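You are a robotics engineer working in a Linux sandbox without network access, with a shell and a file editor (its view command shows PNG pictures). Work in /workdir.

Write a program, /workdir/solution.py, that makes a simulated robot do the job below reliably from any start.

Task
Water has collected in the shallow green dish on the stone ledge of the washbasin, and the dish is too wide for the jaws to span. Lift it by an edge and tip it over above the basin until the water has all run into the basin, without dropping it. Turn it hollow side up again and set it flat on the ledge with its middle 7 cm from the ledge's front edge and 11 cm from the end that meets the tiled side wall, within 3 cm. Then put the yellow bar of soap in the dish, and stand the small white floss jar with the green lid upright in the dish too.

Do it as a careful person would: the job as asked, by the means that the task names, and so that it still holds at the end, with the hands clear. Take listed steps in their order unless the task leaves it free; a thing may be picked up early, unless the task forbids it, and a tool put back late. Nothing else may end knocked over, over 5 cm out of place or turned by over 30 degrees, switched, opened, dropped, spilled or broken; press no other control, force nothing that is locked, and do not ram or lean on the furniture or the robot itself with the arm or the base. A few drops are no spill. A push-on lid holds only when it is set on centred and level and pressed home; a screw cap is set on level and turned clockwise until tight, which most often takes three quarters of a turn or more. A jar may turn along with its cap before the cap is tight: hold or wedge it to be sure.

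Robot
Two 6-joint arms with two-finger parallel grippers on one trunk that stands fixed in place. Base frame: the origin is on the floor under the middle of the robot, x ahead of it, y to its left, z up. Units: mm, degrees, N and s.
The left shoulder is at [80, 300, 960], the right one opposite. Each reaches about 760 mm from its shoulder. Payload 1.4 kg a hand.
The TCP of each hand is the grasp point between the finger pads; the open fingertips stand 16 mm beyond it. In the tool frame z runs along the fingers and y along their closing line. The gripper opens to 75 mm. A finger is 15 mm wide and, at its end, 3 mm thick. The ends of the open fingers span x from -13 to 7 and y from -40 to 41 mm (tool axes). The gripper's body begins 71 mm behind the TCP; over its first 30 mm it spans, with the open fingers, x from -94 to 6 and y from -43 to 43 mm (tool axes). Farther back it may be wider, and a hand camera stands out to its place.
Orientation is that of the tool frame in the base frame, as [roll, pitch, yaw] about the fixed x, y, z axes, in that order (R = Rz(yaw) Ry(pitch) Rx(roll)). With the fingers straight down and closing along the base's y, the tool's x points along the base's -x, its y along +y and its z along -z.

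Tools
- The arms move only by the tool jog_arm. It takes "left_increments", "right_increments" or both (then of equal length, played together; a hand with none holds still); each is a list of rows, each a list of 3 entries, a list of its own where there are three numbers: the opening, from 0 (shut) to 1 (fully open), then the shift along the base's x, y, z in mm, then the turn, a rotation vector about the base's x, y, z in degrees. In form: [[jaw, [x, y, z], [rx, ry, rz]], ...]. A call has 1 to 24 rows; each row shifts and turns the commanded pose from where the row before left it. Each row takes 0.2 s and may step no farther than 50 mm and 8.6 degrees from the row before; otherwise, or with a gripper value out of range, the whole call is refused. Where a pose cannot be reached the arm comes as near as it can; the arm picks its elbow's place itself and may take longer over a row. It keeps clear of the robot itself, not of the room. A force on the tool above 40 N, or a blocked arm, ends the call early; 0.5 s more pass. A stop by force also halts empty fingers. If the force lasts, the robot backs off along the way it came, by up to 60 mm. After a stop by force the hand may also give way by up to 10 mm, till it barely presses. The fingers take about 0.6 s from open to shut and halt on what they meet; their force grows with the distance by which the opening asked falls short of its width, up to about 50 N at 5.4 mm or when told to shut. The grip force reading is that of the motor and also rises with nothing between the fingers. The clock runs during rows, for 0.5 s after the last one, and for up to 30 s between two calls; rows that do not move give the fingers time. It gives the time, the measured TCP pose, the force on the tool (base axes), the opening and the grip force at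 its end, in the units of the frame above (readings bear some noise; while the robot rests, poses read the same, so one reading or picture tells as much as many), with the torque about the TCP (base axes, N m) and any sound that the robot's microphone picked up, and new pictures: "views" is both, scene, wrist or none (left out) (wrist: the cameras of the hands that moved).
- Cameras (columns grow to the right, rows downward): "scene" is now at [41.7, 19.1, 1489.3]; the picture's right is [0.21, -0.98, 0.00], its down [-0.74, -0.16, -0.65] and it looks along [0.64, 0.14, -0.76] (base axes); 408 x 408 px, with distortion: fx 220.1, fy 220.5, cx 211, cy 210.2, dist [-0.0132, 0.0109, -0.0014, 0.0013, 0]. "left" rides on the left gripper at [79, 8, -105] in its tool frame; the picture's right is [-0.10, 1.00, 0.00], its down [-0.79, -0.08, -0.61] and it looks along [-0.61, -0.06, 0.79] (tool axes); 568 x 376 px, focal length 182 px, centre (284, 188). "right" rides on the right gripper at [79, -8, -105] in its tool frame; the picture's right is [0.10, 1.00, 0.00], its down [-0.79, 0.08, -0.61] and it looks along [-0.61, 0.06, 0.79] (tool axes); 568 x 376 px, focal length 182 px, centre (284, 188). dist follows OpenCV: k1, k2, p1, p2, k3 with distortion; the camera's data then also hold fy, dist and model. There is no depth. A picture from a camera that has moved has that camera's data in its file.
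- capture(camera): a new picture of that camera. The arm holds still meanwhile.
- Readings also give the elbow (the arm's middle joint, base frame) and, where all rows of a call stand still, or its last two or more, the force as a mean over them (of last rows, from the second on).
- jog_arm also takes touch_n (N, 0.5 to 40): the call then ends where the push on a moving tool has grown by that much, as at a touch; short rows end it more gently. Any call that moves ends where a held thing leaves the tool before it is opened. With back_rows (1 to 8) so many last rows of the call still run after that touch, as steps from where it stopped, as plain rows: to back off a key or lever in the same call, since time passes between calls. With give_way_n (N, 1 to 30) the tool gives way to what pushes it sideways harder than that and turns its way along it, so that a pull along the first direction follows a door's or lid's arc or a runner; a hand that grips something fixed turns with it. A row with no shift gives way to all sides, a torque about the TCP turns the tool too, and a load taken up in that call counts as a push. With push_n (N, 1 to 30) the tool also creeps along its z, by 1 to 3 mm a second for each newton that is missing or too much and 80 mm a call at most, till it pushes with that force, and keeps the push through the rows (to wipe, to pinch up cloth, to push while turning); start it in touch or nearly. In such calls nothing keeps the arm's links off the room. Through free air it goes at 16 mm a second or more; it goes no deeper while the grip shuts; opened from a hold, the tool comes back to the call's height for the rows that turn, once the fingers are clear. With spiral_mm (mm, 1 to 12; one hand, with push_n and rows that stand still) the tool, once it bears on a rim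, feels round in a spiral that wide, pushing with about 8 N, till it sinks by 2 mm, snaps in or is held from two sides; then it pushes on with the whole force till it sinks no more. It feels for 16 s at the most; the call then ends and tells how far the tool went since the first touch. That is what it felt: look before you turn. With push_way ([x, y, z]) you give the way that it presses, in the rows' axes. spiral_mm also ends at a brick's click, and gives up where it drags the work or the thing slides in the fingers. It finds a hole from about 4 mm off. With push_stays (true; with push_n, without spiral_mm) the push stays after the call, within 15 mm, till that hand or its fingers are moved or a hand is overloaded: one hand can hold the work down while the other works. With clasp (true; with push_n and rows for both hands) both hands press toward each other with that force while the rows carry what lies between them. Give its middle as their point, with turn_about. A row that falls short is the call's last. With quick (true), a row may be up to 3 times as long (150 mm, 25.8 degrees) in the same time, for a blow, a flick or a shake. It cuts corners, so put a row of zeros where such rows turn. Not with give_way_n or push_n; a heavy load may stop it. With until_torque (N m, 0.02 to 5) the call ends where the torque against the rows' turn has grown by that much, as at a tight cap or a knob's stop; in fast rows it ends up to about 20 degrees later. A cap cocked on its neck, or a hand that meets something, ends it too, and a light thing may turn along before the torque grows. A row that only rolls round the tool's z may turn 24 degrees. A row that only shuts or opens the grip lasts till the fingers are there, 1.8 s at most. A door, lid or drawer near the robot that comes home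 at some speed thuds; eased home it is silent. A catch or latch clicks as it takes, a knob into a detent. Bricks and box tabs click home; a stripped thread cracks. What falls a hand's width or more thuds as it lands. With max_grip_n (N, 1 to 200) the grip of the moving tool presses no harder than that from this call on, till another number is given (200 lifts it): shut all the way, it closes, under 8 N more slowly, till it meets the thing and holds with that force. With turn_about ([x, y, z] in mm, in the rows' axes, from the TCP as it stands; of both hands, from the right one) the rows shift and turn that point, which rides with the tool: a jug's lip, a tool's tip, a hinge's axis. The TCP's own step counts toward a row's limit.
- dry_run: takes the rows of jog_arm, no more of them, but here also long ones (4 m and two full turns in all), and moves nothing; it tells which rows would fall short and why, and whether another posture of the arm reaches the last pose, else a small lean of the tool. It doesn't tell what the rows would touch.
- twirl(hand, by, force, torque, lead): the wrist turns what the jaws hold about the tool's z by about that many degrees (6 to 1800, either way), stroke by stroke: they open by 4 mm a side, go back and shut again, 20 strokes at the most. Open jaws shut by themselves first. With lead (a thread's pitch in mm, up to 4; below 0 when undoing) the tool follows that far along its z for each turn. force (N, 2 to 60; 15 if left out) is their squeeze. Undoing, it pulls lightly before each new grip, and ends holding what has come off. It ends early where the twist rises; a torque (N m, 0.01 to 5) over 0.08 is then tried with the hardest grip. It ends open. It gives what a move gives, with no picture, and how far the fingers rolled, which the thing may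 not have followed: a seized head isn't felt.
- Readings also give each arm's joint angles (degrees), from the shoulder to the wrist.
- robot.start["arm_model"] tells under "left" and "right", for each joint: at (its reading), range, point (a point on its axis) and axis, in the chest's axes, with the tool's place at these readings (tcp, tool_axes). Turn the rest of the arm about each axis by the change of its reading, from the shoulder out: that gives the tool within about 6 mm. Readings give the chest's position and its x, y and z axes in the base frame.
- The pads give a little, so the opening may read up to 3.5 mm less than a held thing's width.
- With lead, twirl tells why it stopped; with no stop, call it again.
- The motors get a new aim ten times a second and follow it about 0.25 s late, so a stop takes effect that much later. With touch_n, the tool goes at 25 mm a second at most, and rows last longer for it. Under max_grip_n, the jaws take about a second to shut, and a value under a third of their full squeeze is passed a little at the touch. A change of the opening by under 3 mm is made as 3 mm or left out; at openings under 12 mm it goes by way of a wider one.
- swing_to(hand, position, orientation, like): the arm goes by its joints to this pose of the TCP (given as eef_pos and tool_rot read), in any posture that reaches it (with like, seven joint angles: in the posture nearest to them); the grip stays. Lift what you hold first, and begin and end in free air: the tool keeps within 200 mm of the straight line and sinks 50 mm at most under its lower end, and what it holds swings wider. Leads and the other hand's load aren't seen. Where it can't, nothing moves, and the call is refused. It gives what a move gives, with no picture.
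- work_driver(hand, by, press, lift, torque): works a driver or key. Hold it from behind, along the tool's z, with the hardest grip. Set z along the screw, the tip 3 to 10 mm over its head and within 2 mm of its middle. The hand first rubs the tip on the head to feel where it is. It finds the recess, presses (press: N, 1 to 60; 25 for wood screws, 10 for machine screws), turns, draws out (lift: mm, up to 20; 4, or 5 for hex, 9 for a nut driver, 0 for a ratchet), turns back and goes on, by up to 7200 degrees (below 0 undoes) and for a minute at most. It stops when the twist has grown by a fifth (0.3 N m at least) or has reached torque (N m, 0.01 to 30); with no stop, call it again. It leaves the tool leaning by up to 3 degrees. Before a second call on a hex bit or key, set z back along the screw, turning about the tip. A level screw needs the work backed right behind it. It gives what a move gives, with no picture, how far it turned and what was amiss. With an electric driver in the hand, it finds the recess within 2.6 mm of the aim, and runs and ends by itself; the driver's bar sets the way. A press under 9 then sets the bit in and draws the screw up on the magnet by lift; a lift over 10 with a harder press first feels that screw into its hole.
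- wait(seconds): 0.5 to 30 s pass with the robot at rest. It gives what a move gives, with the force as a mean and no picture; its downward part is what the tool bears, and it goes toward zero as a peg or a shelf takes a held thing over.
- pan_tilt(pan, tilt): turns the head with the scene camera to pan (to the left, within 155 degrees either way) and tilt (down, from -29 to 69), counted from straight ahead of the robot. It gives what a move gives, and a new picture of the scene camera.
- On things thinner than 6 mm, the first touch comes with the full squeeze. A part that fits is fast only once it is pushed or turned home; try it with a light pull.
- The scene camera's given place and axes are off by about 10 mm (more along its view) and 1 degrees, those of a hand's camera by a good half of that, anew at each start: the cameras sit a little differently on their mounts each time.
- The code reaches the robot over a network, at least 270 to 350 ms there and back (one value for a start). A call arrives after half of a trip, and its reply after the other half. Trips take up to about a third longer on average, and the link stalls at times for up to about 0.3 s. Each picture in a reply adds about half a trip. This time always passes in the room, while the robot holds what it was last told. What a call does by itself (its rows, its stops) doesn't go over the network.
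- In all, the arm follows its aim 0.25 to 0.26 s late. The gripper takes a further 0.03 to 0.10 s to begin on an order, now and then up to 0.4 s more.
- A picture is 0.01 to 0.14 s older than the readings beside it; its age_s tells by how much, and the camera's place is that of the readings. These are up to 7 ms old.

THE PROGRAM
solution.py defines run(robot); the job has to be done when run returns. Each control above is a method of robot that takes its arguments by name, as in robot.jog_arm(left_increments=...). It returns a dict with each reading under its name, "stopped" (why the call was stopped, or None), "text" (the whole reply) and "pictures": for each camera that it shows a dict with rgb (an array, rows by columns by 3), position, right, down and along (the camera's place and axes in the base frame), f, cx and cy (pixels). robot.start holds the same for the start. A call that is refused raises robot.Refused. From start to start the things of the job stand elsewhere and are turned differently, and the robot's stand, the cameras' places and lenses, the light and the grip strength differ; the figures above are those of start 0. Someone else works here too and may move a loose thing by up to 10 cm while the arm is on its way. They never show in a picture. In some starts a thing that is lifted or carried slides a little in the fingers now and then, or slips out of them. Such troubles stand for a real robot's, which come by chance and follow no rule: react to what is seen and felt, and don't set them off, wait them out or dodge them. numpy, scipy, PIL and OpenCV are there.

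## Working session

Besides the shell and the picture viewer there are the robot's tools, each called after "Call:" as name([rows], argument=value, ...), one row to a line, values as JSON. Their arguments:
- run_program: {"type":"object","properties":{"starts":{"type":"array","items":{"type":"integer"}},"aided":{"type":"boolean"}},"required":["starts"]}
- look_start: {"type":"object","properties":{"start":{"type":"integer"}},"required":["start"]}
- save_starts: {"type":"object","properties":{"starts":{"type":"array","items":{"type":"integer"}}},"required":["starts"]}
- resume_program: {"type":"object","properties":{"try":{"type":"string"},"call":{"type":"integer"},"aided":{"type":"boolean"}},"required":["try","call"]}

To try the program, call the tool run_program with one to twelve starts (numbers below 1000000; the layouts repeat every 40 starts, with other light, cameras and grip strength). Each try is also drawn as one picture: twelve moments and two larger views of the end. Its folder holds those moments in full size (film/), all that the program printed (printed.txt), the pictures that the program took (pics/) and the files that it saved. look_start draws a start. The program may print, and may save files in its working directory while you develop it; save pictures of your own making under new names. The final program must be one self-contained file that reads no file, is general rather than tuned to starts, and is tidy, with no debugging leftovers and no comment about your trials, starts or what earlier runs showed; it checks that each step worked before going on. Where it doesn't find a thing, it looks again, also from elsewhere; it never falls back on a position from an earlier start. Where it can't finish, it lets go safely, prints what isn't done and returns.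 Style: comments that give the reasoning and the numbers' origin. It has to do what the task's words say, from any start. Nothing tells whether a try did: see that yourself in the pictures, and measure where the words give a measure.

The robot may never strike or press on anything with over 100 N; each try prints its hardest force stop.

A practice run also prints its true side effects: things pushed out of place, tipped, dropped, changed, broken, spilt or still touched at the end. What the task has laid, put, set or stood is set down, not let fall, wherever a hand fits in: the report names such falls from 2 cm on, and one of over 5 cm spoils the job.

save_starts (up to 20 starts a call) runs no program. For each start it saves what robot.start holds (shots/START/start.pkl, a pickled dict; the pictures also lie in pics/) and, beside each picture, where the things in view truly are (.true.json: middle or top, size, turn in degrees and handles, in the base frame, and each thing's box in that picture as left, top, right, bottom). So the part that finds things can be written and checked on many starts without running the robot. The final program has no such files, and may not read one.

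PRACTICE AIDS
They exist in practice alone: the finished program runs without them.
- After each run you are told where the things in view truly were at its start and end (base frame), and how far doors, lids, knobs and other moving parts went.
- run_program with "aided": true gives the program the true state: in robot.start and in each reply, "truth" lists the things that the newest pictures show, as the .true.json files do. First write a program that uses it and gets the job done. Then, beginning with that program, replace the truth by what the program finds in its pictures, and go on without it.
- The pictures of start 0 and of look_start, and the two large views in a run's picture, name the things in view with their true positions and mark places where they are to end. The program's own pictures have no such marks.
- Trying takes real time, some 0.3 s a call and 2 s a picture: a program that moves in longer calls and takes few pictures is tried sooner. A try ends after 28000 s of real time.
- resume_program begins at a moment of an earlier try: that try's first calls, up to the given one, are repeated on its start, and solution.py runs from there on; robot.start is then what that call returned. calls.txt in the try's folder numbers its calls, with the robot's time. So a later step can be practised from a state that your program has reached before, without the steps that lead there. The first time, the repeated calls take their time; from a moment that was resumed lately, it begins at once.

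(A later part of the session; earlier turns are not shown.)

View /workdir/view/a.png

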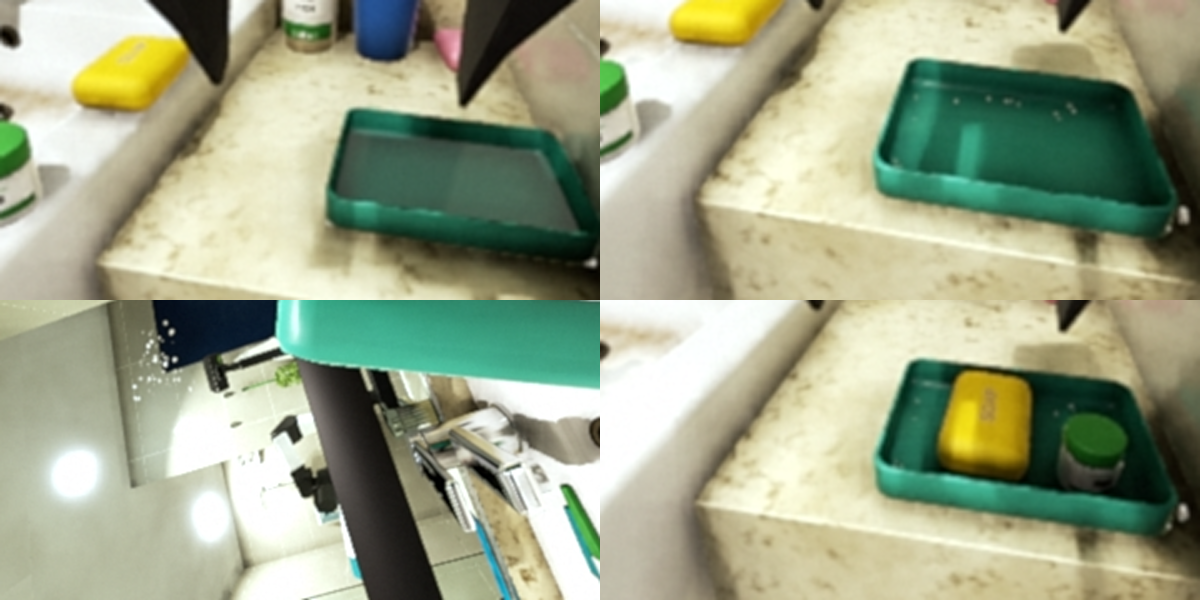

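```bash
cd /workdir; cat final.sh; sh final.sh; wc -l solution.py; awk 'length>120' solution.py; grep -n -E "note\(|pickle|open\(|snap|truth|start [0-9]" solution.py; python -c "import solution; print('ok')"; sed -n '/^# ======== The arm/,/^class Setback/p' solution.py | head -5; cat dev/p3_kin.py dev/p4_room.py
```

```text
cd /workdir/dev
python - <<'P'
import re
parts=[open(f).read().rstrip('\n') for f in 'p1_base.py p2_see.py p2b_find.py p3_kin.py p4_room.py p5_arm.py p6_job.py'.split()]
src=open('p0_doc.py').read()+'\n\n\n'.join(parts)+'\n'
src=re.sub(r'^ *note\(.*\n','',src,flags=re.M)
open('../solution.py','w').write(src)
P
python -m py_compile ../solution.py
1465 solution.py
ok
# ======== The arm and the room round it


class Linkage:
    """The right arm's geometry, taken from the robot's own arm model.
# ======== The arm and the room round it


class Linkage:
    """The right arm's geometry, taken from the robot's own arm model.

    Joints: swing, shoulder, elbow, wrist pitch, wrist yaw, roll. The middle three
    turn in one vertical plane, which makes the inverse a closed formula.
    """

    USED = [0, 1, 3, 4, 5, 6]  # the readings list a seventh joint that this arm lacks

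    def __init__(self, start):
        model = start["arm_model"]["right"]
        chest = Pose(start["chest position"], np.array(start["chest axes"]).T)
        self.at = np.array(model["at"])[self.USED]
        self.range = np.array(model["range"])[self.USED]
        self.points = chest(np.array(model["point"])[self.USED])
        self.axes = unit(np.array(model["axis"])[self.USED] @ chest.R.T)
        self.tool = chest @ Pose(model["tcp"], Rotation.from_matrix(np.array(model["tool_axes"]).T).as_matrix())
        hub, shoulder, elbow, wrist, yaw, roll = self.points
        self.upper, self.fore = np.linalg.norm(elbow - shoulder), np.linalg.norm(wrist - elbow)
        self.offset = np.linalg.norm((shoulder - hub)[:2])
        cross = roll + self.axes[5] * ((yaw - roll) @ self.axes[5])  # where the last two axes meet
        self.cross, self.link = self.tool.inverse()(cross), np.linalg.norm(cross - wrist)
        self.zero = 0  # what each joint reads at the formula's zero; the model's own pose tells it
        self.zero = self.at - self.solve(self.tool)[0]

    def solve(self, pose):
        """Joint angles for a tool pose, and the stretch (mm) that the arm has left there."""
        hub, cross, z = self.points[0], pose(self.cross), pose.R[:, 2]
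        out = unit((cross - hub) * [1, 1, 0])
        side = np.cross(Z, out)
        link = unit(z - side * (z @ side))
        shoulder = np.r_[hub[:2], self.points[1, 2]] + self.offset * out
        wrist = cross - self.link * link
        span = np.linalg.norm(wrist - shoulder)
        a, b = self.upper, self.fore
        chord = np.arctan2((wrist - shoulder) @ out, (wrist - shoulder)[2])
        upper = chord - np.arccos(np.clip((a * a + span ** 2 - b * b) / (2 * a * span), -1, 1))
        fore = chord + np.arccos(np.clip((b * b + span ** 2 - a * a) / (2 * b * span), -1, 1))
        pitch = np.arctan2(link @ out, link[2]) % (2 * np.pi)
        under = np.cross(side, link)
        angles = np.degrees([np.arctan2(out[1], out[0]), upper, fore - upper, pitch - fore, -np.arcsin(z @ side),
                             np.arctan2(-pose.R[:, 1] @ under, pose.R[:, 0] @ under)])
        return angles + self.zero, a + b - span

    def frames(self, angles):
        """How each link has moved from where the arm model has it."""
        turns = [turn(axis * change) for axis, change in zip(self.axes, angles - self.at)]
        return list(itertools.accumulate((Pose(p - R @ p, R) for p, R in zip(self.points, turns)), Pose.__matmul__))

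    def forward(self, angles):
        return self.frames(angles)[-1] @ self.tool

    def jacobian(self, angles, point):
        """Shift (mm) of a point that rides with the tool, and turn (degrees), per degree of each joint."""
        joints = [(frame.R @ axis, frame(p)) for frame, axis, p in zip(self.frames(angles), self.axes, self.points)]
        return np.array([np.r_[np.radians(np.cross(axis, point - p)), axis] for axis, p in joints]).T
def pointing(point, tilt, heading):
    """Tool pose: fingers leaning forward from straight down by `tilt`, closing along a level line."""
    return Pose(point, turn(Z * heading) @ turn(Y * (180 - tilt)))


def tip_at(point, tilt, heading):
    """As `pointing`, but the point's height is that of the fingertips' lowest corner."""
    pose = pointing(point, tilt, heading)
    return pose.moved(-Z * (pose.R @ [6, 0, 15.3])[2])  # that corner in the tool frame, as in FINGERS


class Solid:
    """A box with rounded edges, for clearance checks."""

    def __init__(self, low, high, pose=Pose(), radius=0):
        self.local = (pose @ Pose(np.add(low, high) / 2)).inverse()
        self.core, self.radius = np.subtract(high, low) / 2 - radius, radius

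    def distance(self, points):
        """Below zero inside."""
        out = np.abs(self.local(points)) - self.core
        return np.linalg.norm(np.maximum(out, 0), axis=1) + np.minimum(out.max(1), 0) - self.radius


FITTINGS = [
    Solid([0, 0, 631], [400, BASIN_SIDE, LEDGE]),                        # ledge
    Solid([-43, -400, 0], [400, 0, 2000]),                               # side wall
    Solid([BASIN_FRONT, BASIN_SIDE, 659], [400, BOWL[0, 1], RIM]),       # the basin's four sides and floor
    Solid([BASIN_FRONT, BASIN_SIDE, 659], [BOWL[0, 0], 765, RIM]),
    Solid([BASIN_FRONT, BOWL[1, 1], 659], [400, 900, RIM + 15]),
    Solid([BOWL[1, 0], BASIN_SIDE, 659], [400, 765, RIM + 20]),
    Solid([BASIN_FRONT, BASIN_SIDE, 659], [400, 765, BOWL_FLOOR]),
    Solid([180, 495, 835], [400, 550, 915]),                             # tap and its lever
    Solid([288, 0, LEDGE], [400, BASIN_SIDE, 915])]                      # toiletries along the back


def solids_of(name, pose):
    """A loose thing as solids; the dish as its floor and then its four walls, 3 mm thick."""
    if name == "soap":
        return [Solid([-40, -26, 0], [40, 26, 26], pose, 11)]
    if name == "jar":
        return [Solid([-16.5, -16.5, 0], [16.5, 16.5, 36], pose, 6)]
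    return [Solid(low, high, pose) for low, high in (
        ([-55, -80, 0], [55, 80, 3]), ([-55, -80, 0], [-52, 80, 25]), ([52, -80, 0], [55, 80, 25]),
        ([-55, -80, 0], [55, -77, 25]), ([-55, 77, 0], [55, 80, 25]))]


def hand_balls(opening, mount):
    """The hand as balls (x, y, z, radius) in the tool frame, from its description and its outline in pictures."""
    z = np.r_[15:-26:-5, -35, -45, -55, -70]
    far, thick = np.interp(-z, [-15, 34, 70], [-7, -47, -60]), np.interp(-z, [-15, 12, 52], [2.5, 7.3, 24])
    fingers = [[6 + (far[k] - 6) * share, side * (opening / 2 + thick[k] * back), z[k], 0]
               for k in range(len(z)) for share in (0, 0.5, 1) for side in (-1, 1) for back in (0, 1)]
    body = list(itertools.product((-94, -44, 6), np.linspace(-44, 44, 5), (-71, -86, -101), [0]))
    camera = mount.p + [9, 0, -12]
    bracket = [[*camera, 15], [*(camera - 25 * X), 14], [*(camera - 50 * X), 14]]
    wrist = [[-44, 0, -130, 45], [-44, 0, -166, 45]]
    return np.array(fingers + body + bracket + wrist)


def clearance(balls, pose, solids):
    """The narrowest gap between the solids and the balls, given in a frame at this pose."""
    points = pose(balls[:, :3])
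    return min((solid.distance(points) - balls[:, 3]).min() for solid in solids)
```

Call:
run_program(starts=[90000,90001,90002,90003,90004,90005,90006,90007,90008,90009,90010,90011])

```text
start 90000: the program ran to its end; ended at 173 s after 85 calls; force stops 0; side effects: none; picture: runs/027_start90000/film.png
truly, at the start (base frame, mm): laundry tablet dish middle [673.0, -151.0, 760.0], turned 90.0 degrees; wash basin middle [713.0, 243.0, 615.0], turned 0.0 degrees; vanity ledge top [750.0, -140.0, 748.0], turned 0.0 degrees; laundry soap bar middle [630.0, 25.0, 813.0], turned 0.0 degrees; floss jar middle [490.0, 26.0, 818.0], turned -160.0 degrees; toothbrush middle [802.0, 365.0, 809.0], turned 92.0 degrees; basin tap lever middle [826.0, 243.0, 898.0], turned to -0.0 degrees (shut 0.0, open 28.0); toothbrush middle [822.0, 385.0, 809.0], turned 86.0 degrees; teal hand towel middle [698.0, 603.0, 766.0], its own corners [[543.0, 515.0, 747.0], [558.0, 515.0, 762.0], [561.0, 489.0, 754.0], [543.0, 521.0, 781.0]], 28% lying open
truly, at the end (base frame, mm): laundry tablet dish middle [636.0, -173.0, 760.0], turned 89.0 degrees; wash basin middle [713.0, 243.0, 615.0], turned 0.0 degrees; vanity ledge top [750.0, -140.0, 748.0], turned 0.0 degrees; laundry soap bar middle [640.0, -151.0, 765.0], turned -4.0 degrees; floss jar middle [637.0, -214.0, 770.0], turned -176.0 degrees
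truly, parts that move: basin tap lever turns from 0 (shut) to 28 (open) degrees: -0 at the start, -0 to -0 on the way, -0 at the end; hand wash pump slides from 0 (shut) to 13 (open) mm: -0 at the start, -0 to -0 on the way, -0 at the end
Done.

start 90001: the program ran to its end; ended at 205 s after 98 calls; force stops 0; side effects: none; picture: runs/027_start90001/film.png
truly, at the start (base frame, mm): laundry tablet dish middle [722.0, -180.0, 760.0], turned 90.0 degrees; wash basin middle [763.0, 243.0, 615.0], turned 0.0 degrees; vanity ledge top [800.0, -140.0, 748.0], turned 0.0 degrees; laundry soap bar middle [680.0, 25.0, 813.0], turned 0.0 degrees; floss jar middle [560.0, 29.0, 818.0], turned -41.0 degrees
truly, at the end (base frame, mm): laundry tablet dish middle [684.0, -170.0, 760.0], turned 90.0 degrees; wash basin middle [763.0, 243.0, 615.0], turned 0.0 degrees; vanity ledge top [800.0, -140.0, 748.0], turned 0.0 degrees; laundry soap bar middle [689.0, -147.0, 765.0], turned 1.0 degrees; floss jar middle [666.0, -210.0, 770.0], turned -66.0 degrees
truly, parts that move: hand wash pump slides from 0 (shut) to 13 (open) mm: -0 at the start, -0 to -0 on the way, -0 at the end; basin tap lever turns from 0 (shut) to 28 (open) degrees: -0 at the start, -0 to -0 on the way, -0 at the end
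Done.

start 90002: the program ran to its end; ended at 186 s after 94 calls; force stops 0; side effects: none; picture: runs/027_start90002/film.png
truly, at the start (base frame, mm): laundry tablet dish middle [628.0, -103.0, 760.0], turned 90.0 degrees; wash basin middle [713.0, 243.0, 615.0], turned 0.0 degrees; vanity ledge top [750.0, -140.0, 748.0], turned 0.0 degrees; laundry soap bar middle [683.0, 29.0, 813.0], turned -176.0 degrees; floss jar middle [551.0, 34.0, 818.0], turned 46.0 degrees; toothbrush middle [802.0, 365.0, 809.0], turned 92.0 degrees; basin tap lever middle [826.0, 243.0, 898.0], turned to -0.0 degrees (shut 0.0, open 28.0); toothbrush middle [822.0, 385.0, 809.0], turned 86.0 degrees; teal hand towel middle [698.0, 603.0, 766.0], its own corners [[543.0, 515.0, 747.0], [558.0, 515.0, 762.0], [561.0, 489.0, 754.0], [543.0, 521.0, 781.0]], 28% lying open
truly, at the end (base frame, mm): laundry tablet dish middle [636.0, -171.0, 760.0], turned 90.0 degrees; wash basin middle [713.0, 243.0, 615.0], turned 0.0 degrees; vanity ledge top [750.0, -140.0, 748.0], turned 0.0 degrees; laundry soap bar middle [642.0, -145.0, 765.0], turned 179.0 degrees; floss jar middle [639.0, -212.0, 770.0], turned 23.0 degrees
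truly, parts that move: basin tap lever turns from 0 (shut) to 28 (open) degrees: -0 at the start, -0 to -0 on the way, -0 at the end; hand wash pump slides from 0 (shut) to 13 (open) mm: -0 at the start, -0 to -0 on the way, -0 at the end
Done.

start 90003: the program ran to its end; ended at 168 s after 84 calls; force stops 0; side effects: none; picture: runs/027_start90003/film.png
truly, at the start (base frame, mm): laundry tablet dish middle [620.0, -191.0, 760.0], turned 90.0 degrees; wash basin middle [713.0, 243.0, 615.0], turned 0.0 degrees; vanity ledge top [750.0, -140.0, 748.0], turned 0.0 degrees; laundry soap bar middle [630.0, 25.0, 813.0], turned 0.0 degrees; floss jar middle [512.0, 29.0, 818.0], turned 106.0 degrees; toothbrush middle [802.0, 365.0, 809.0], turned 92.0 degrees; basin tap lever middle [826.0, 243.0, 898.0], turned to -0.0 degrees (shut 0.0, open 28.0); teal hand towel middle [698.0, 603.0, 766.0], its own corners [[543.0, 515.0, 747.0], [558.0, 515.0, 762.0], [561.0, 489.0, 754.0], [543.0, 521.0, 781.0]], 28% lying open; toothbrush middle [822.0, 385.0, 809.0], turned 86.0 degrees
truly, at the end (base frame, mm): laundry tablet dish middle [633.0, -173.0, 760.0], turned 90.0 degrees; wash basin middle [713.0, 243.0, 615.0], turned 0.0 degrees; vanity ledge top [750.0, -140.0, 748.0], turned 0.0 degrees; laundry soap bar middle [633.0, -151.0, 765.0], turned -5.0 degrees; floss jar middle [636.0, -212.0, 770.0], turned 92.0 degrees
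truly, parts that move: basin tap lever turns from 0 (shut) to 28 (open) degrees: -0 at the start, -0 to -0 on the way, -0 at the end; hand wash pump slides from 0 (shut) to 13 (open) mm: -0 at the start, -0 to -0 on the way, -0 at the end
Done.

start 90004: the program ran to its end; ended at 174 s after 87 calls; force stops 0; side effects: none; picture: runs/027_start90004/film.png
truly, at the start (base frame, mm): laundry tablet dish middle [673.0, -86.0, 760.0], turned 90.0 degrees; wash basin middle [713.0, 293.0, 615.0], turned 0.0 degrees; vanity ledge top [750.0, -90.0, 748.0], turned 0.0 degrees; laundry soap bar middle [630.0, 75.0, 813.0], turned 0.0 degrees; floss jar middle [555.0, 86.0, 818.0], turned -64.0 degrees; basin tap lever middle [826.0, 293.0, 898.0], turned to -0.0 degrees (shut 0.0, open 28.0); toothbrush middle [802.0, 415.0, 809.0], turned 92.0 degrees
truly, at the end (base frame, mm): laundry tablet dish middle [637.0, -116.0, 760.0], turned 90.0 degrees; wash basin middle [713.0, 293.0, 615.0], turned 0.0 degrees; vanity ledge top [750.0, -90.0, 748.0], turned 0.0 degrees; laundry soap bar middle [640.0, -93.0, 765.0], turned -4.0 degrees; floss jar middle [639.0, -154.0, 770.0], turned -87.0 degrees
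truly, parts that move: basin tap lever turns from 0 (shut) to 28 (open) degrees: -0 at the start, -0 to -0 on the way, -0 at the end; hand wash pump slides from 0 (shut) to 13 (open) mm: -0 at the start, -0 to -0 on the way, -0 at the end
Done.

start 90005: the program ran to its end; ended at 201 s after 97 calls; force stops 0; side effects: none; picture: runs/027_start90005/film.png
truly, at the start (base frame, mm): laundry tablet dish middle [749.0, -130.0, 760.0], turned 90.0 degrees; wash basin middle [713.0, 243.0, 615.0], turned 0.0 degrees; vanity ledge top [750.0, -140.0, 748.0], turned 0.0 degrees; laundry soap bar middle [630.0, 25.0, 813.0], turned 0.0 degrees; floss jar middle [483.0, 107.0, 818.0], turned 10.0 degrees; toothbrush middle [802.0, 365.0, 809.0], turned 92.0 degrees; basin tap lever middle [826.0, 243.0, 898.0], turned to -0.0 degrees (shut 0.0, open 28.0); toothbrush middle [822.0, 385.0, 809.0], turned 86.0 degrees; teal hand towel middle [698.0, 603.0, 766.0], its own corners [[543.0, 515.0, 747.0], [558.0, 515.0, 762.0], [561.0, 489.0, 754.0], [543.0, 521.0, 781.0]], 28% lying open
truly, at the end (base frame, mm): laundry tablet dish middle [631.0, -172.0, 760.0], turned 90.0 degrees; wash basin middle [713.0, 243.0, 615.0], turned 0.0 degrees; vanity ledge top [750.0, -140.0, 748.0], turned 0.0 degrees; laundry soap bar middle [632.0, -155.0, 765.0], turned -5.0 degrees; floss jar middle [611.0, -213.0, 770.0], turned -6.0 degrees
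truly, parts that move: basin tap lever turns from 0 (shut) to 28 (open) degrees: -0 at the start, -0 to -0 on the way, -0 at the end; hand wash pump slides from 0 (shut) to 13 (open) mm: -0 at the start, -0 to -0 on the way, -0 at the end
Done.

start 90006: the program ran to its end; ended at 228 s after 109 calls; force stops 0; side effects: none; picture: runs/027_start90006/film.png
truly, at the start (base frame, mm): laundry tablet dish middle [673.0, -68.0, 760.0], turned 90.0 degrees; wash basin middle [713.0, 293.0, 615.0], turned 0.0 degrees; vanity ledge top [750.0, -90.0, 748.0], turned 0.0 degrees; laundry soap bar middle [601.0, 74.0, 813.0], turned -6.0 degrees; floss jar middle [488.0, 126.0, 818.0], turned -90.0 degrees; basin tap lever middle [826.0, 293.0, 898.0], turned to -0.0 degrees (shut 0.0, open 28.0); toothbrush middle [802.0, 415.0, 809.0], turned 92.0 degrees
truly, at the end (base frame, mm): laundry tablet dish middle [634.0, -120.0, 760.0], turned 90.0 degrees; wash basin middle [713.0, 293.0, 615.0], turned 0.0 degrees; vanity ledge top [750.0, -90.0, 748.0], turned 0.0 degrees; laundry soap bar middle [637.0, -97.0, 765.0], turned -2.0 degrees; floss jar middle [616.0, -156.0, 770.0], turned -105.0 degrees
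truly, parts that move: basin tap lever turns from 0 (shut) to 28 (open) degrees: -0 at the start, -0 to -0 on the way, -0 at the end; hand wash pump slides from 0 (shut) to 13 (open) mm: -0 at the start, -0 to -0 on the way, -0 at the end
Done.

start 90007: the program ran to its end; ended at 191 s after 94 calls; force stops 0; side effects: none; picture: runs/027_start90007/film.png
truly, at the start (base frame, mm): laundry tablet dish middle [719.0, -152.0, 760.0], turned 90.0 degrees; wash basin middle [713.0, 193.0, 615.0], turned 0.0 degrees; vanity ledge top [750.0, -190.0, 748.0], turned 0.0 degrees; laundry soap bar middle [630.0, -25.0, 813.0], turned 0.0 degrees; floss jar middle [491.0, -19.0, 818.0], turned 156.0 degrees; teal hand towel middle [698.0, 553.0, 766.0], its own corners [[543.0, 465.0, 747.0], [558.0, 465.0, 762.0], [561.0, 439.0, 754.0], [543.0, 471.0, 781.0]], 28% lying open; toothbrush middle [802.0, 315.0, 809.0], turned 92.0 degrees; toothbrush middle [822.0, 335.0, 809.0], turned 86.0 degrees; basin tap lever middle [826.0, 193.0, 898.0], turned to -0.0 degrees (shut 0.0, open 28.0)
truly, at the end (base frame, mm): laundry tablet dish middle [635.0, -223.0, 760.0], turned 89.0 degrees; wash basin middle [713.0, 193.0, 615.0], turned 0.0 degrees; vanity ledge top [750.0, -190.0, 748.0], turned 0.0 degrees; laundry soap bar middle [636.0, -201.0, 765.0], turned -5.0 degrees; floss jar middle [640.0, -264.0, 770.0], turned 133.0 degrees
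truly, parts that move: basin tap lever turns from 0 (shut) to 28 (open) degrees: -0 at the start, -0 to -0 on the way, -0 at the end; hand wash pump slides from 0 (shut) to 13 (open) mm: -0 at the start, -0 to -0 on the way, -0 at the end
Done.

start 90008: the program ran to its end; ended at 173 s after 83 calls; force stops 0; side effects: none; picture: runs/027_start90008/film.png
truly, at the start (base frame, mm): laundry tablet dish middle [676.0, -141.0, 760.0], turned 90.0 degrees; wash basin middle [713.0, 293.0, 615.0], turned 0.0 degrees; vanity ledge top [750.0, -90.0, 748.0], turned 0.0 degrees; laundry soap bar middle [630.0, 75.0, 813.0], turned 0.0 degrees; floss jar middle [517.0, 69.0, 818.0], turned 31.0 degrees; basin tap lever middle [826.0, 293.0, 898.0], turned to -0.0 degrees (shut 0.0, open 28.0); toothbrush middle [802.0, 415.0, 809.0], turned 92.0 degrees
truly, at the end (base frame, mm): laundry tablet dish middle [634.0, -119.0, 760.0], turned 90.0 degrees; wash basin middle [713.0, 293.0, 615.0], turned 0.0 degrees; vanity ledge top [750.0, -90.0, 748.0], turned 0.0 degrees; laundry soap bar middle [638.0, -97.0, 765.0], turned -4.0 degrees; floss jar middle [637.0, -161.0, 770.0], turned 7.0 degrees
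truly, parts that move: basin tap lever turns from 0 (shut) to 28 (open) degrees: -0 at the start, -0 to -0 on the way, -0 at the end; hand wash pump slides from 0 (shut) to 13 (open) mm: -0 at the start, -0 to -0 on the way, -0 at the end
Done.

start 90009: the program ran to its end; ended at 219 s after 110 calls; force stops 0; side effects: none; picture: runs/027_start90009/film.png
truly, at the start (base frame, mm): laundry tablet dish middle [607.0, -177.0, 760.0], turned 90.0 degrees; wash basin middle [713.0, 243.0, 615.0], turned 0.0 degrees; vanity ledge top [750.0, -140.0, 748.0], turned 0.0 degrees; laundry soap bar middle [721.0, 29.0, 813.0], turned -11.0 degrees; floss jar middle [542.0, 36.0, 818.0], turned -36.0 degrees; toothbrush middle [802.0, 365.0, 809.0], turned 92.0 degrees; basin tap lever middle [826.0, 243.0, 898.0], turned to -0.0 degrees (shut 0.0, open 28.0); teal hand towel middle [698.0, 603.0, 766.0], its own corners [[543.0, 515.0, 747.0], [558.0, 515.0, 762.0], [561.0, 489.0, 754.0], [543.0, 521.0, 781.0]], 28% lying open; toothbrush middle [822.0, 385.0, 809.0], turned 86.0 degrees
truly, at the end (base frame, mm): laundry tablet dish middle [636.0, -168.0, 760.0], turned 90.0 degrees; wash basin middle [713.0, 243.0, 615.0], turned 0.0 degrees; vanity ledge top [750.0, -140.0, 748.0], turned 0.0 degrees; laundry soap bar middle [641.0, -142.0, 765.0], turned -5.0 degrees; floss jar middle [617.0, -204.0, 770.0], turned -52.0 degrees
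truly, parts that move: basin tap lever turns from 0 (shut) to 28 (open) degrees: -0 at the start, -0 to -0 on the way, -0 at the end; hand wash pump slides from 0 (shut) to 13 (open) mm: -0 at the start, -0 to -0 on the way, -0 at the end
putting the soap in the dish: the soap is no longer where it was
Done.

start 90010: the program ran to its end; ended at 168 s after 85 calls; force stops 0; side effects: none; picture: runs/027_start90010/film.png
truly, at the start (base frame, mm): laundry tablet dish middle [724.0, -223.0, 760.0], turned 90.0 degrees; wash basin middle [713.0, 193.0, 615.0], turned 0.0 degrees; vanity ledge top [750.0, -190.0, 748.0], turned 0.0 degrees; laundry soap bar middle [630.0, -25.0, 813.0], turned 0.0 degrees; floss jar middle [507.0, -32.0, 818.0], turned 90.0 degrees; teal hand towel middle [698.0, 553.0, 766.0], its own corners [[543.0, 465.0, 747.0], [558.0, 465.0, 762.0], [561.0, 439.0, 754.0], [543.0, 471.0, 781.0]], 28% lying open; toothbrush middle [802.0, 315.0, 809.0], turned 92.0 degrees; toothbrush middle [822.0, 335.0, 809.0], turned 86.0 degrees; basin tap lever middle [826.0, 193.0, 898.0], turned to -0.0 degrees (shut 0.0, open 28.0)
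truly, at the end (base frame, mm): laundry tablet dish middle [638.0, -227.0, 760.0], turned 85.0 degrees; wash basin middle [713.0, 193.0, 615.0], turned 0.0 degrees; vanity ledge top [750.0, -190.0, 748.0], turned 0.0 degrees; laundry soap bar middle [638.0, -207.0, 765.0], turned -5.0 degrees; floss jar middle [635.0, -267.0, 770.0], turned 70.0 degrees
truly, parts that move: basin tap lever turns from 0 (shut) to 28 (open) degrees: -0 at the start, -0 to -0 on the way, -0 at the end; hand wash pump slides from 0 (shut) to 13 (open) mm: -0 at the start, -0 to -0 on the way, -0 at the end
Done.

start 90011: the program ran to its end; ended at 192 s after 94 calls; force stops 0; side effects: none; picture: runs/027_start90011/film.png
truly, at the start (base frame, mm): laundry tablet dish middle [770.0, -139.0, 760.0], turned 90.0 degrees; wash basin middle [763.0, 243.0, 615.0], turned 0.0 degrees; vanity ledge top [800.0, -140.0, 748.0], turned 0.0 degrees; laundry soap bar middle [680.0, 25.0, 813.0], turned 0.0 degrees; floss jar middle [526.0, 22.0, 818.0], turned -75.0 degrees
truly, at the end (base frame, mm): laundry tablet dish middle [686.0, -170.0, 760.0], turned 89.0 degrees; wash basin middle [763.0, 243.0, 615.0], turned 0.0 degrees; vanity ledge top [800.0, -140.0, 748.0], turned 0.0 degrees; laundry soap bar middle [691.0, -150.0, 765.0], turned -7.0 degrees; floss jar middle [685.0, -211.0, 770.0], turned -91.0 degrees
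truly, parts that move: hand wash pump slides from 0 (shut) to 13 (open) mm: -0 at the start, -0 to -0 on the way, -0 at the end; basin tap lever turns from 0 (shut) to 28 (open) degrees: -0 at the start, -0 to -0 on the way, -0 at the end
Done.
```

Call:
run_program(starts=[90012,90013,90014,90015,90016,90017,90018,90019,90020,90021,90022,90023])

```text
start 90012: the program ran to its end; ended at 172 s after 84 calls; force stops 0; side effects: none; picture: runs/028_start90012/film.png
truly, at the start (base frame, mm): laundry tablet dish middle [709.0, -180.0, 760.0], turned 90.0 degrees; wash basin middle [713.0, 243.0, 615.0], turned 0.0 degrees; vanity ledge top [750.0, -140.0, 748.0], turned 0.0 degrees; laundry soap bar middle [630.0, 25.0, 813.0], turned 0.0 degrees; floss jar middle [506.0, 34.0, 818.0], turned 172.0 degrees; toothbrush middle [802.0, 365.0, 809.0], turned 92.0 degrees; basin tap lever middle [826.0, 243.0, 898.0], turned to -0.0 degrees (shut 0.0, open 28.0); toothbrush middle [822.0, 385.0, 809.0], turned 86.0 degrees; teal hand towel middle [698.0, 603.0, 766.0], its own corners [[543.0, 515.0, 747.0], [558.0, 515.0, 762.0], [561.0, 489.0, 754.0], [543.0, 521.0, 781.0]], 28% lying open
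truly, at the end (base frame, mm): laundry tablet dish middle [632.0, -170.0, 760.0], turned 90.0 degrees; wash basin middle [713.0, 243.0, 615.0], turned 0.0 degrees; vanity ledge top [750.0, -140.0, 748.0], turned 0.0 degrees; laundry soap bar middle [635.0, -151.0, 765.0], turned -2.0 degrees; floss jar middle [633.0, -210.0, 770.0], turned 157.0 degrees
truly, parts that move: basin tap lever turns from 0 (shut) to 28 (open) degrees: -0 at the start, -0 to -0 on the way, -0 at the end; hand wash pump slides from 0 (shut) to 13 (open) mm: -0 at the start, -0 to -0 on the way, -0 at the end
Done.

start 90013: the program ran to its end; ended at 199 s after 97 calls; force stops 0; side effects: none; picture: runs/028_start90013/film.png
truly, at the start (base frame, mm): laundry tablet dish middle [731.0, -162.0, 760.0], turned 90.0 degrees; wash basin middle [713.0, 243.0, 615.0], turned 0.0 degrees; vanity ledge top [750.0, -140.0, 748.0], turned 0.0 degrees; laundry soap bar middle [630.0, 25.0, 813.0], turned 0.0 degrees; floss jar middle [474.0, 97.0, 818.0], turned 172.0 degrees; toothbrush middle [802.0, 365.0, 809.0], turned 92.0 degrees; basin tap lever middle [826.0, 243.0, 898.0], turned to -0.0 degrees (shut 0.0, open 28.0); toothbrush middle [822.0, 385.0, 809.0], turned 86.0 degrees; teal hand towel middle [698.0, 603.0, 766.0], its own corners [[543.0, 515.0, 747.0], [558.0, 515.0, 762.0], [561.0, 489.0, 754.0], [543.0, 521.0, 781.0]], 28% lying open
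truly, at the end (base frame, mm): laundry tablet dish middle [639.0, -171.0, 760.0], turned 89.0 degrees; wash basin middle [713.0, 243.0, 615.0], turned 0.0 degrees; vanity ledge top [750.0, -140.0, 748.0], turned 0.0 degrees; laundry soap bar middle [640.0, -151.0, 765.0], turned 0.0 degrees; floss jar middle [642.0, -212.0, 770.0], turned 156.0 degrees
truly, parts that move: basin tap lever turns from 0 (shut) to 28 (open) degrees: -0 at the start, -0 to -0 on the way, -0 at the end; hand wash pump slides from 0 (shut) to 13 (open) mm: -0 at the start, -0 to -0 on the way, -0 at the end
Done.

start 90014: the program ran to its end; ended at 176 s after 85 calls; force stops 0; side effects: none; picture: runs/028_start90014/film.png
truly, at the start (base frame, mm): laundry tablet dish middle [694.0, -104.0, 760.0], turned 90.0 degrees; wash basin middle [713.0, 293.0, 615.0], turned 0.0 degrees; vanity ledge top [750.0, -90.0, 748.0], turned 0.0 degrees; laundry soap bar middle [630.0, 75.0, 813.0], turned 0.0 degrees; floss jar middle [487.0, 130.0, 818.0], turned 171.0 degrees; basin tap lever middle [826.0, 293.0, 898.0], turned to -0.0 degrees (shut 0.0, open 28.0); toothbrush middle [802.0, 415.0, 809.0], turned 92.0 degrees
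truly, at the end (base frame, mm): laundry tablet dish middle [638.0, -117.0, 760.0], turned 89.0 degrees; wash basin middle [713.0, 293.0, 615.0], turned 0.0 degrees; vanity ledge top [750.0, -90.0, 748.0], turned 0.0 degrees; laundry soap bar middle [638.0, -100.0, 765.0], turned -5.0 degrees; floss jar middle [647.0, -160.0, 770.0], turned 147.0 degrees
truly, parts that move: basin tap lever turns from 0 (shut) to 28 (open) degrees: -0 at the start, -0 to -0 on the way, -0 at the end; hand wash pump slides from 0 (shut) to 13 (open) mm: -0 at the start, -0 to -0 on the way, -0 at the end
Done.

start 90015: the program ran to its end; ended at 190 s after 95 calls; force stops 0; side effects: none; picture: runs/028_start90015/film.png
truly, at the start (base frame, mm): laundry tablet dish middle [656.0, -31.0, 760.0], turned 90.0 degrees; wash basin middle [713.0, 293.0, 615.0], turned 0.0 degrees; vanity ledge top [750.0, -90.0, 748.0], turned 0.0 degrees; laundry soap bar middle [630.0, 75.0, 813.0], turned 0.0 degrees; floss jar middle [500.0, 84.0, 818.0], turned -16.0 degrees; basin tap lever middle [826.0, 293.0, 898.0], turned to -0.0 degrees (shut 0.0, open 28.0); toothbrush middle [802.0, 415.0, 809.0], turned 92.0 degrees
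truly, at the end (base frame, mm): laundry tablet dish middle [637.0, -117.0, 760.0], turned 90.0 degrees; wash basin middle [713.0, 293.0, 615.0], turned 0.0 degrees; vanity ledge top [750.0, -90.0, 748.0], turned 0.0 degrees; laundry soap bar middle [640.0, -98.0, 765.0], turned -3.0 degrees; floss jar middle [617.0, -157.0, 770.0], turned -31.0 degrees
truly, parts that move: basin tap lever turns from 0 (shut) to 28 (open) degrees: -0 at the start, -0 to -0 on the way, -0 at the end; hand wash pump slides from 0 (shut) to 13 (open) mm: -0 at the start, -0 to -0 on the way, -0 at the end
Done.

start 90016: the program ran to its end; ended at 173 s after 85 calls; force stops 0; side effects: none; picture: runs/028_start90016/film.png
truly, at the start (base frame, mm): laundry tablet dish middle [704.0, -128.0, 760.0], turned 90.0 degrees; wash basin middle [713.0, 243.0, 615.0], turned 0.0 degrees; vanity ledge top [750.0, -140.0, 748.0], turned 0.0 degrees; laundry soap bar middle [668.0, 28.0, 813.0], turned 6.0 degrees; floss jar middle [473.0, 119.0, 818.0], turned -1.0 degrees; toothbrush middle [802.0, 365.0, 809.0], turned 92.0 degrees; basin tap lever middle [826.0, 243.0, 898.0], turned to -0.0 degrees (shut 0.0, open 28.0); toothbrush middle [822.0, 385.0, 809.0], turned 86.0 degrees; teal hand towel middle [698.0, 603.0, 766.0], its own corners [[543.0, 515.0, 747.0], [558.0, 515.0, 762.0], [561.0, 489.0, 754.0], [543.0, 521.0, 781.0]], 28% lying open
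truly, at the end (base frame, mm): laundry tablet dish middle [636.0, -173.0, 760.0], turned 89.0 degrees; wash basin middle [713.0, 243.0, 615.0], turned 0.0 degrees; vanity ledge top [750.0, -140.0, 748.0], turned 0.0 degrees; laundry soap bar middle [638.0, -150.0, 765.0], turned -4.0 degrees; floss jar middle [639.0, -215.0, 770.0], turned -24.0 degrees
truly, parts that move: basin tap lever turns from 0 (shut) to 28 (open) degrees: -0 at the start, -0 to -0 on the way, -0 at the end; hand wash pump slides from 0 (shut) to 13 (open) mm: -0 at the start, -0 to -0 on the way, -0 at the end
Done.

start 90017: the program ran to its end; ended at 185 s after 94 calls; force stops 0; side effects: none; picture: runs/028_start90017/film.png
truly, at the start (base frame, mm): laundry tablet dish middle [640.0, -155.0, 760.0], turned 90.0 degrees; wash basin middle [713.0, 193.0, 615.0], turned 0.0 degrees; vanity ledge top [750.0, -190.0, 748.0], turned 0.0 degrees; laundry soap bar middle [646.0, -22.0, 813.0], turned -13.0 degrees; floss jar middle [518.0, -29.0, 818.0], turned 34.0 degrees; teal hand towel middle [698.0, 553.0, 766.0], its own corners [[543.0, 465.0, 747.0], [558.0, 465.0, 762.0], [561.0, 439.0, 754.0], [543.0, 471.0, 781.0]], 28% lying open; toothbrush middle [802.0, 315.0, 809.0], turned 92.0 degrees; toothbrush middle [822.0, 335.0, 809.0], turned 86.0 degrees; basin tap lever middle [826.0, 193.0, 898.0], turned to -0.0 degrees (shut 0.0, open 28.0)
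truly, at the end (base frame, mm): laundry tablet dish middle [635.0, -222.0, 760.0], turned 89.0 degrees; wash basin middle [713.0, 193.0, 615.0], turned 0.0 degrees; vanity ledge top [750.0, -190.0, 748.0], turned 0.0 degrees; laundry soap bar middle [638.0, -198.0, 765.0], turned -1.0 degrees; floss jar middle [636.0, -261.0, 770.0], turned 10.0 degrees
truly, parts that move: basin tap lever turns from 0 (shut) to 28 (open) degrees: -0 at the start, -0 to -0 on the way, -0 at the end; hand wash pump slides from 0 (shut) to 13 (open) mm: -0 at the start, -0 to -0 on the way, -0 at the end
Done.

start 90018: the program ran to its end; ended at 167 s after 87 calls; force stops 0; side effects: none; picture: runs/028_start90018/film.png
truly, at the start (base frame, mm): laundry tablet dish middle [636.0, -79.0, 760.0], turned 90.0 degrees; wash basin middle [713.0, 293.0, 615.0], turned 0.0 degrees; vanity ledge top [750.0, -90.0, 748.0], turned 0.0 degrees; laundry soap bar middle [630.0, 75.0, 813.0], turned 0.0 degrees; floss jar middle [555.0, 71.0, 818.0], turned 36.0 degrees; basin tap lever middle [826.0, 293.0, 898.0], turned to -0.0 degrees (shut 0.0, open 28.0); toothbrush middle [802.0, 415.0, 809.0], turned 92.0 degrees
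truly, at the end (base frame, mm): laundry tablet dish middle [635.0, -117.0, 760.0], turned 90.0 degrees; wash basin middle [713.0, 293.0, 615.0], turned 0.0 degrees; vanity ledge top [750.0, -90.0, 748.0], turned 0.0 degrees; laundry soap bar middle [642.0, -95.0, 765.0], turned -4.0 degrees; floss jar middle [638.0, -157.0, 770.0], turned 20.0 degrees
truly, parts that move: basin tap lever turns from 0 (shut) to 28 (open) degrees: -0 at the start, -0 to -0 on the way, -0 at the end; hand wash pump slides from 0 (shut) to 13 (open) mm: -0 at the start, -0 to -0 on the way, -0 at the end
Done.

start 90019: the program ran to its end; ended at 190 s after 94 calls; force stops 0; side effects: none; picture: runs/028_start90019/film.png
truly, at the start (base frame, mm): laundry tablet dish middle [706.0, -145.0, 760.0], turned 90.0 degrees; wash basin middle [713.0, 293.0, 615.0], turned 0.0 degrees; vanity ledge top [750.0, -90.0, 748.0], turned 0.0 degrees; laundry soap bar middle [689.0, 77.0, 813.0], turned 176.0 degrees; floss jar middle [484.0, 125.0, 818.0], turned -104.0 degrees; basin tap lever middle [826.0, 293.0, 898.0], turned to -0.0 degrees (shut 0.0, open 28.0); toothbrush middle [802.0, 415.0, 809.0], turned 92.0 degrees
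truly, at the end (base frame, mm): laundry tablet dish middle [635.0, -119.0, 760.0], turned 90.0 degrees; wash basin middle [713.0, 293.0, 615.0], turned 0.0 degrees; vanity ledge top [750.0, -90.0, 748.0], turned 0.0 degrees; laundry soap bar middle [644.0, -91.0, 765.0], turned 174.0 degrees; floss jar middle [638.0, -155.0, 770.0], turned -119.0 degrees
truly, parts that move: basin tap lever turns from 0 (shut) to 28 (open) degrees: -0 at the start, -0 to -0 on the way, -0 at the end; hand wash pump slides from 0 (shut) to 13 (open) mm: -0 at the start, -0 to -0 on the way, -0 at the end
Done.

start 90020: the program ran to its end; ended at 172 s after 85 calls; force stops 0; side effects: none; picture: runs/028_start90020/film.png
truly, at the start (base frame, mm): laundry tablet dish middle [667.0, -194.0, 760.0], turned 90.0 degrees; wash basin middle [713.0, 243.0, 615.0], turned 0.0 degrees; vanity ledge top [750.0, -140.0, 748.0], turned 0.0 degrees; laundry soap bar middle [630.0, 25.0, 813.0], turned 0.0 degrees; floss jar middle [486.0, 44.0, 818.0], turned 19.0 degrees; toothbrush middle [802.0, 365.0, 809.0], turned 92.0 degrees; basin tap lever middle [826.0, 243.0, 898.0], turned to -0.0 degrees (shut 0.0, open 28.0); teal hand towel middle [698.0, 603.0, 766.0], its own corners [[543.0, 515.0, 747.0], [558.0, 515.0, 762.0], [561.0, 489.0, 754.0], [543.0, 521.0, 781.0]], 28% lying open; toothbrush middle [822.0, 385.0, 809.0], turned 86.0 degrees
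truly, at the end (base frame, mm): laundry tablet dish middle [633.0, -172.0, 760.0], turned 90.0 degrees; wash basin middle [713.0, 243.0, 615.0], turned 0.0 degrees; vanity ledge top [750.0, -140.0, 748.0], turned 0.0 degrees; laundry soap bar middle [636.0, -156.0, 765.0], turned -5.0 degrees; floss jar middle [616.0, -214.0, 770.0], turned 4.0 degrees
truly, parts that move: basin tap lever turns from 0 (shut) to 28 (open) degrees: -0 at the start, -0 to -0 on the way, -0 at the end; hand wash pump slides from 0 (shut) to 13 (open) mm: -0 at the start, -0 to -0 on the way, -0 at the end
Done.

start 90021: the program ran to its end; ended at 178 s after 85 calls; force stops 0; side effects: none; picture: runs/028_start90021/film.png
truly, at the start (base frame, mm): laundry tablet dish middle [621.0, -85.0, 760.0], turned 90.0 degrees; wash basin middle [713.0, 293.0, 615.0], turned 0.0 degrees; vanity ledge top [750.0, -90.0, 748.0], turned 0.0 degrees; laundry soap bar middle [613.0, 77.0, 813.0], turned 166.0 degrees; floss jar middle [478.0, 169.0, 818.0], turned -159.0 degrees; basin tap lever middle [826.0, 293.0, 898.0], turned to -0.0 degrees (shut 0.0, open 28.0); toothbrush middle [802.0, 415.0, 809.0], turned 92.0 degrees
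truly, at the end (base frame, mm): laundry tablet dish middle [634.0, -117.0, 760.0], turned 89.0 degrees; wash basin middle [713.0, 293.0, 615.0], turned 0.0 degrees; vanity ledge top [750.0, -90.0, 748.0], turned 0.0 degrees; laundry soap bar middle [638.0, -96.0, 765.0], turned 176.0 degrees; floss jar middle [635.0, -157.0, 770.0], turned 158.0 degrees
truly, parts that move: basin tap lever turns from 0 (shut) to 28 (open) degrees: -0 at the start, -0 to -0 on the way, -0 at the end; hand wash pump slides from 0 (shut) to 13 (open) mm: -0 at the start, -0 to -0 on the way, -0 at the end
Done.

start 90022: the program ran to its end; ended at 164 s after 83 calls; force stops 0; side effects: none; picture: runs/028_start90022/film.png
truly, at the start (base frame, mm): laundry tablet dish middle [649.0, -237.0, 760.0], turned 90.0 degrees; wash basin middle [713.0, 193.0, 615.0], turned 0.0 degrees; vanity ledge top [750.0, -190.0, 748.0], turned 0.0 degrees; laundry soap bar middle [627.0, -18.0, 813.0], turned -174.0 degrees; floss jar middle [481.0, 49.0, 818.0], turned -161.0 degrees; teal hand towel middle [698.0, 553.0, 766.0], its own corners [[543.0, 465.0, 747.0], [558.0, 465.0, 762.0], [561.0, 439.0, 754.0], [543.0, 471.0, 781.0]], 28% lying open; toothbrush middle [802.0, 315.0, 809.0], turned 92.0 degrees; toothbrush middle [822.0, 335.0, 809.0], turned 86.0 degrees; basin tap lever middle [826.0, 193.0, 898.0], turned to -0.0 degrees (shut 0.0, open 28.0)
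truly, at the end (base frame, mm): laundry tablet dish middle [634.0, -224.0, 760.0], turned 90.0 degrees; wash basin middle [713.0, 193.0, 615.0], turned 0.0 degrees; vanity ledge top [750.0, -190.0, 748.0], turned 0.0 degrees; laundry soap bar middle [634.0, -204.0, 765.0], turned -180.0 degrees; floss jar middle [636.0, -268.0, 770.0], turned -176.0 degrees
truly, parts that move: basin tap lever turns from 0 (shut) to 28 (open) degrees: -0 at the start, -0 to -0 on the way, -0 at the end; hand wash pump slides from 0 (shut) to 13 (open) mm: -0 at the start, -0 to -0 on the way, -0 at the end
Done.

start 90023: the program ran to its end; ended at 177 s after 83 calls; force stops 0; side effects: none; picture: runs/028_start90023/film.png
truly, at the start (base frame, mm): laundry tablet dish middle [705.0, -160.0, 760.0], turned 90.0 degrees; wash basin middle [763.0, 243.0, 615.0], turned 0.0 degrees; vanity ledge top [800.0, -140.0, 748.0], turned 0.0 degrees; laundry soap bar middle [680.0, 25.0, 813.0], turned 0.0 degrees; floss jar middle [601.0, 16.0, 818.0], turned 3.0 degrees
truly, at the end (base frame, mm): laundry tablet dish middle [687.0, -171.0, 760.0], turned 89.0 degrees; wash basin middle [763.0, 243.0, 615.0], turned 0.0 degrees; vanity ledge top [800.0, -140.0, 748.0], turned 0.0 degrees; laundry soap bar middle [693.0, -147.0, 765.0], turned -5.0 degrees; floss jar middle [688.0, -213.0, 770.0], turned -21.0 degrees
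truly, parts that move: hand wash pump slides from 0 (shut) to 13 (open) mm: -0 at the start, -0 to -0 on the way, -0 at the end; basin tap lever turns from 0 (shut) to 28 (open) degrees: -0 at the start, -0 to -0 on the way, -0 at the end
Done.
```

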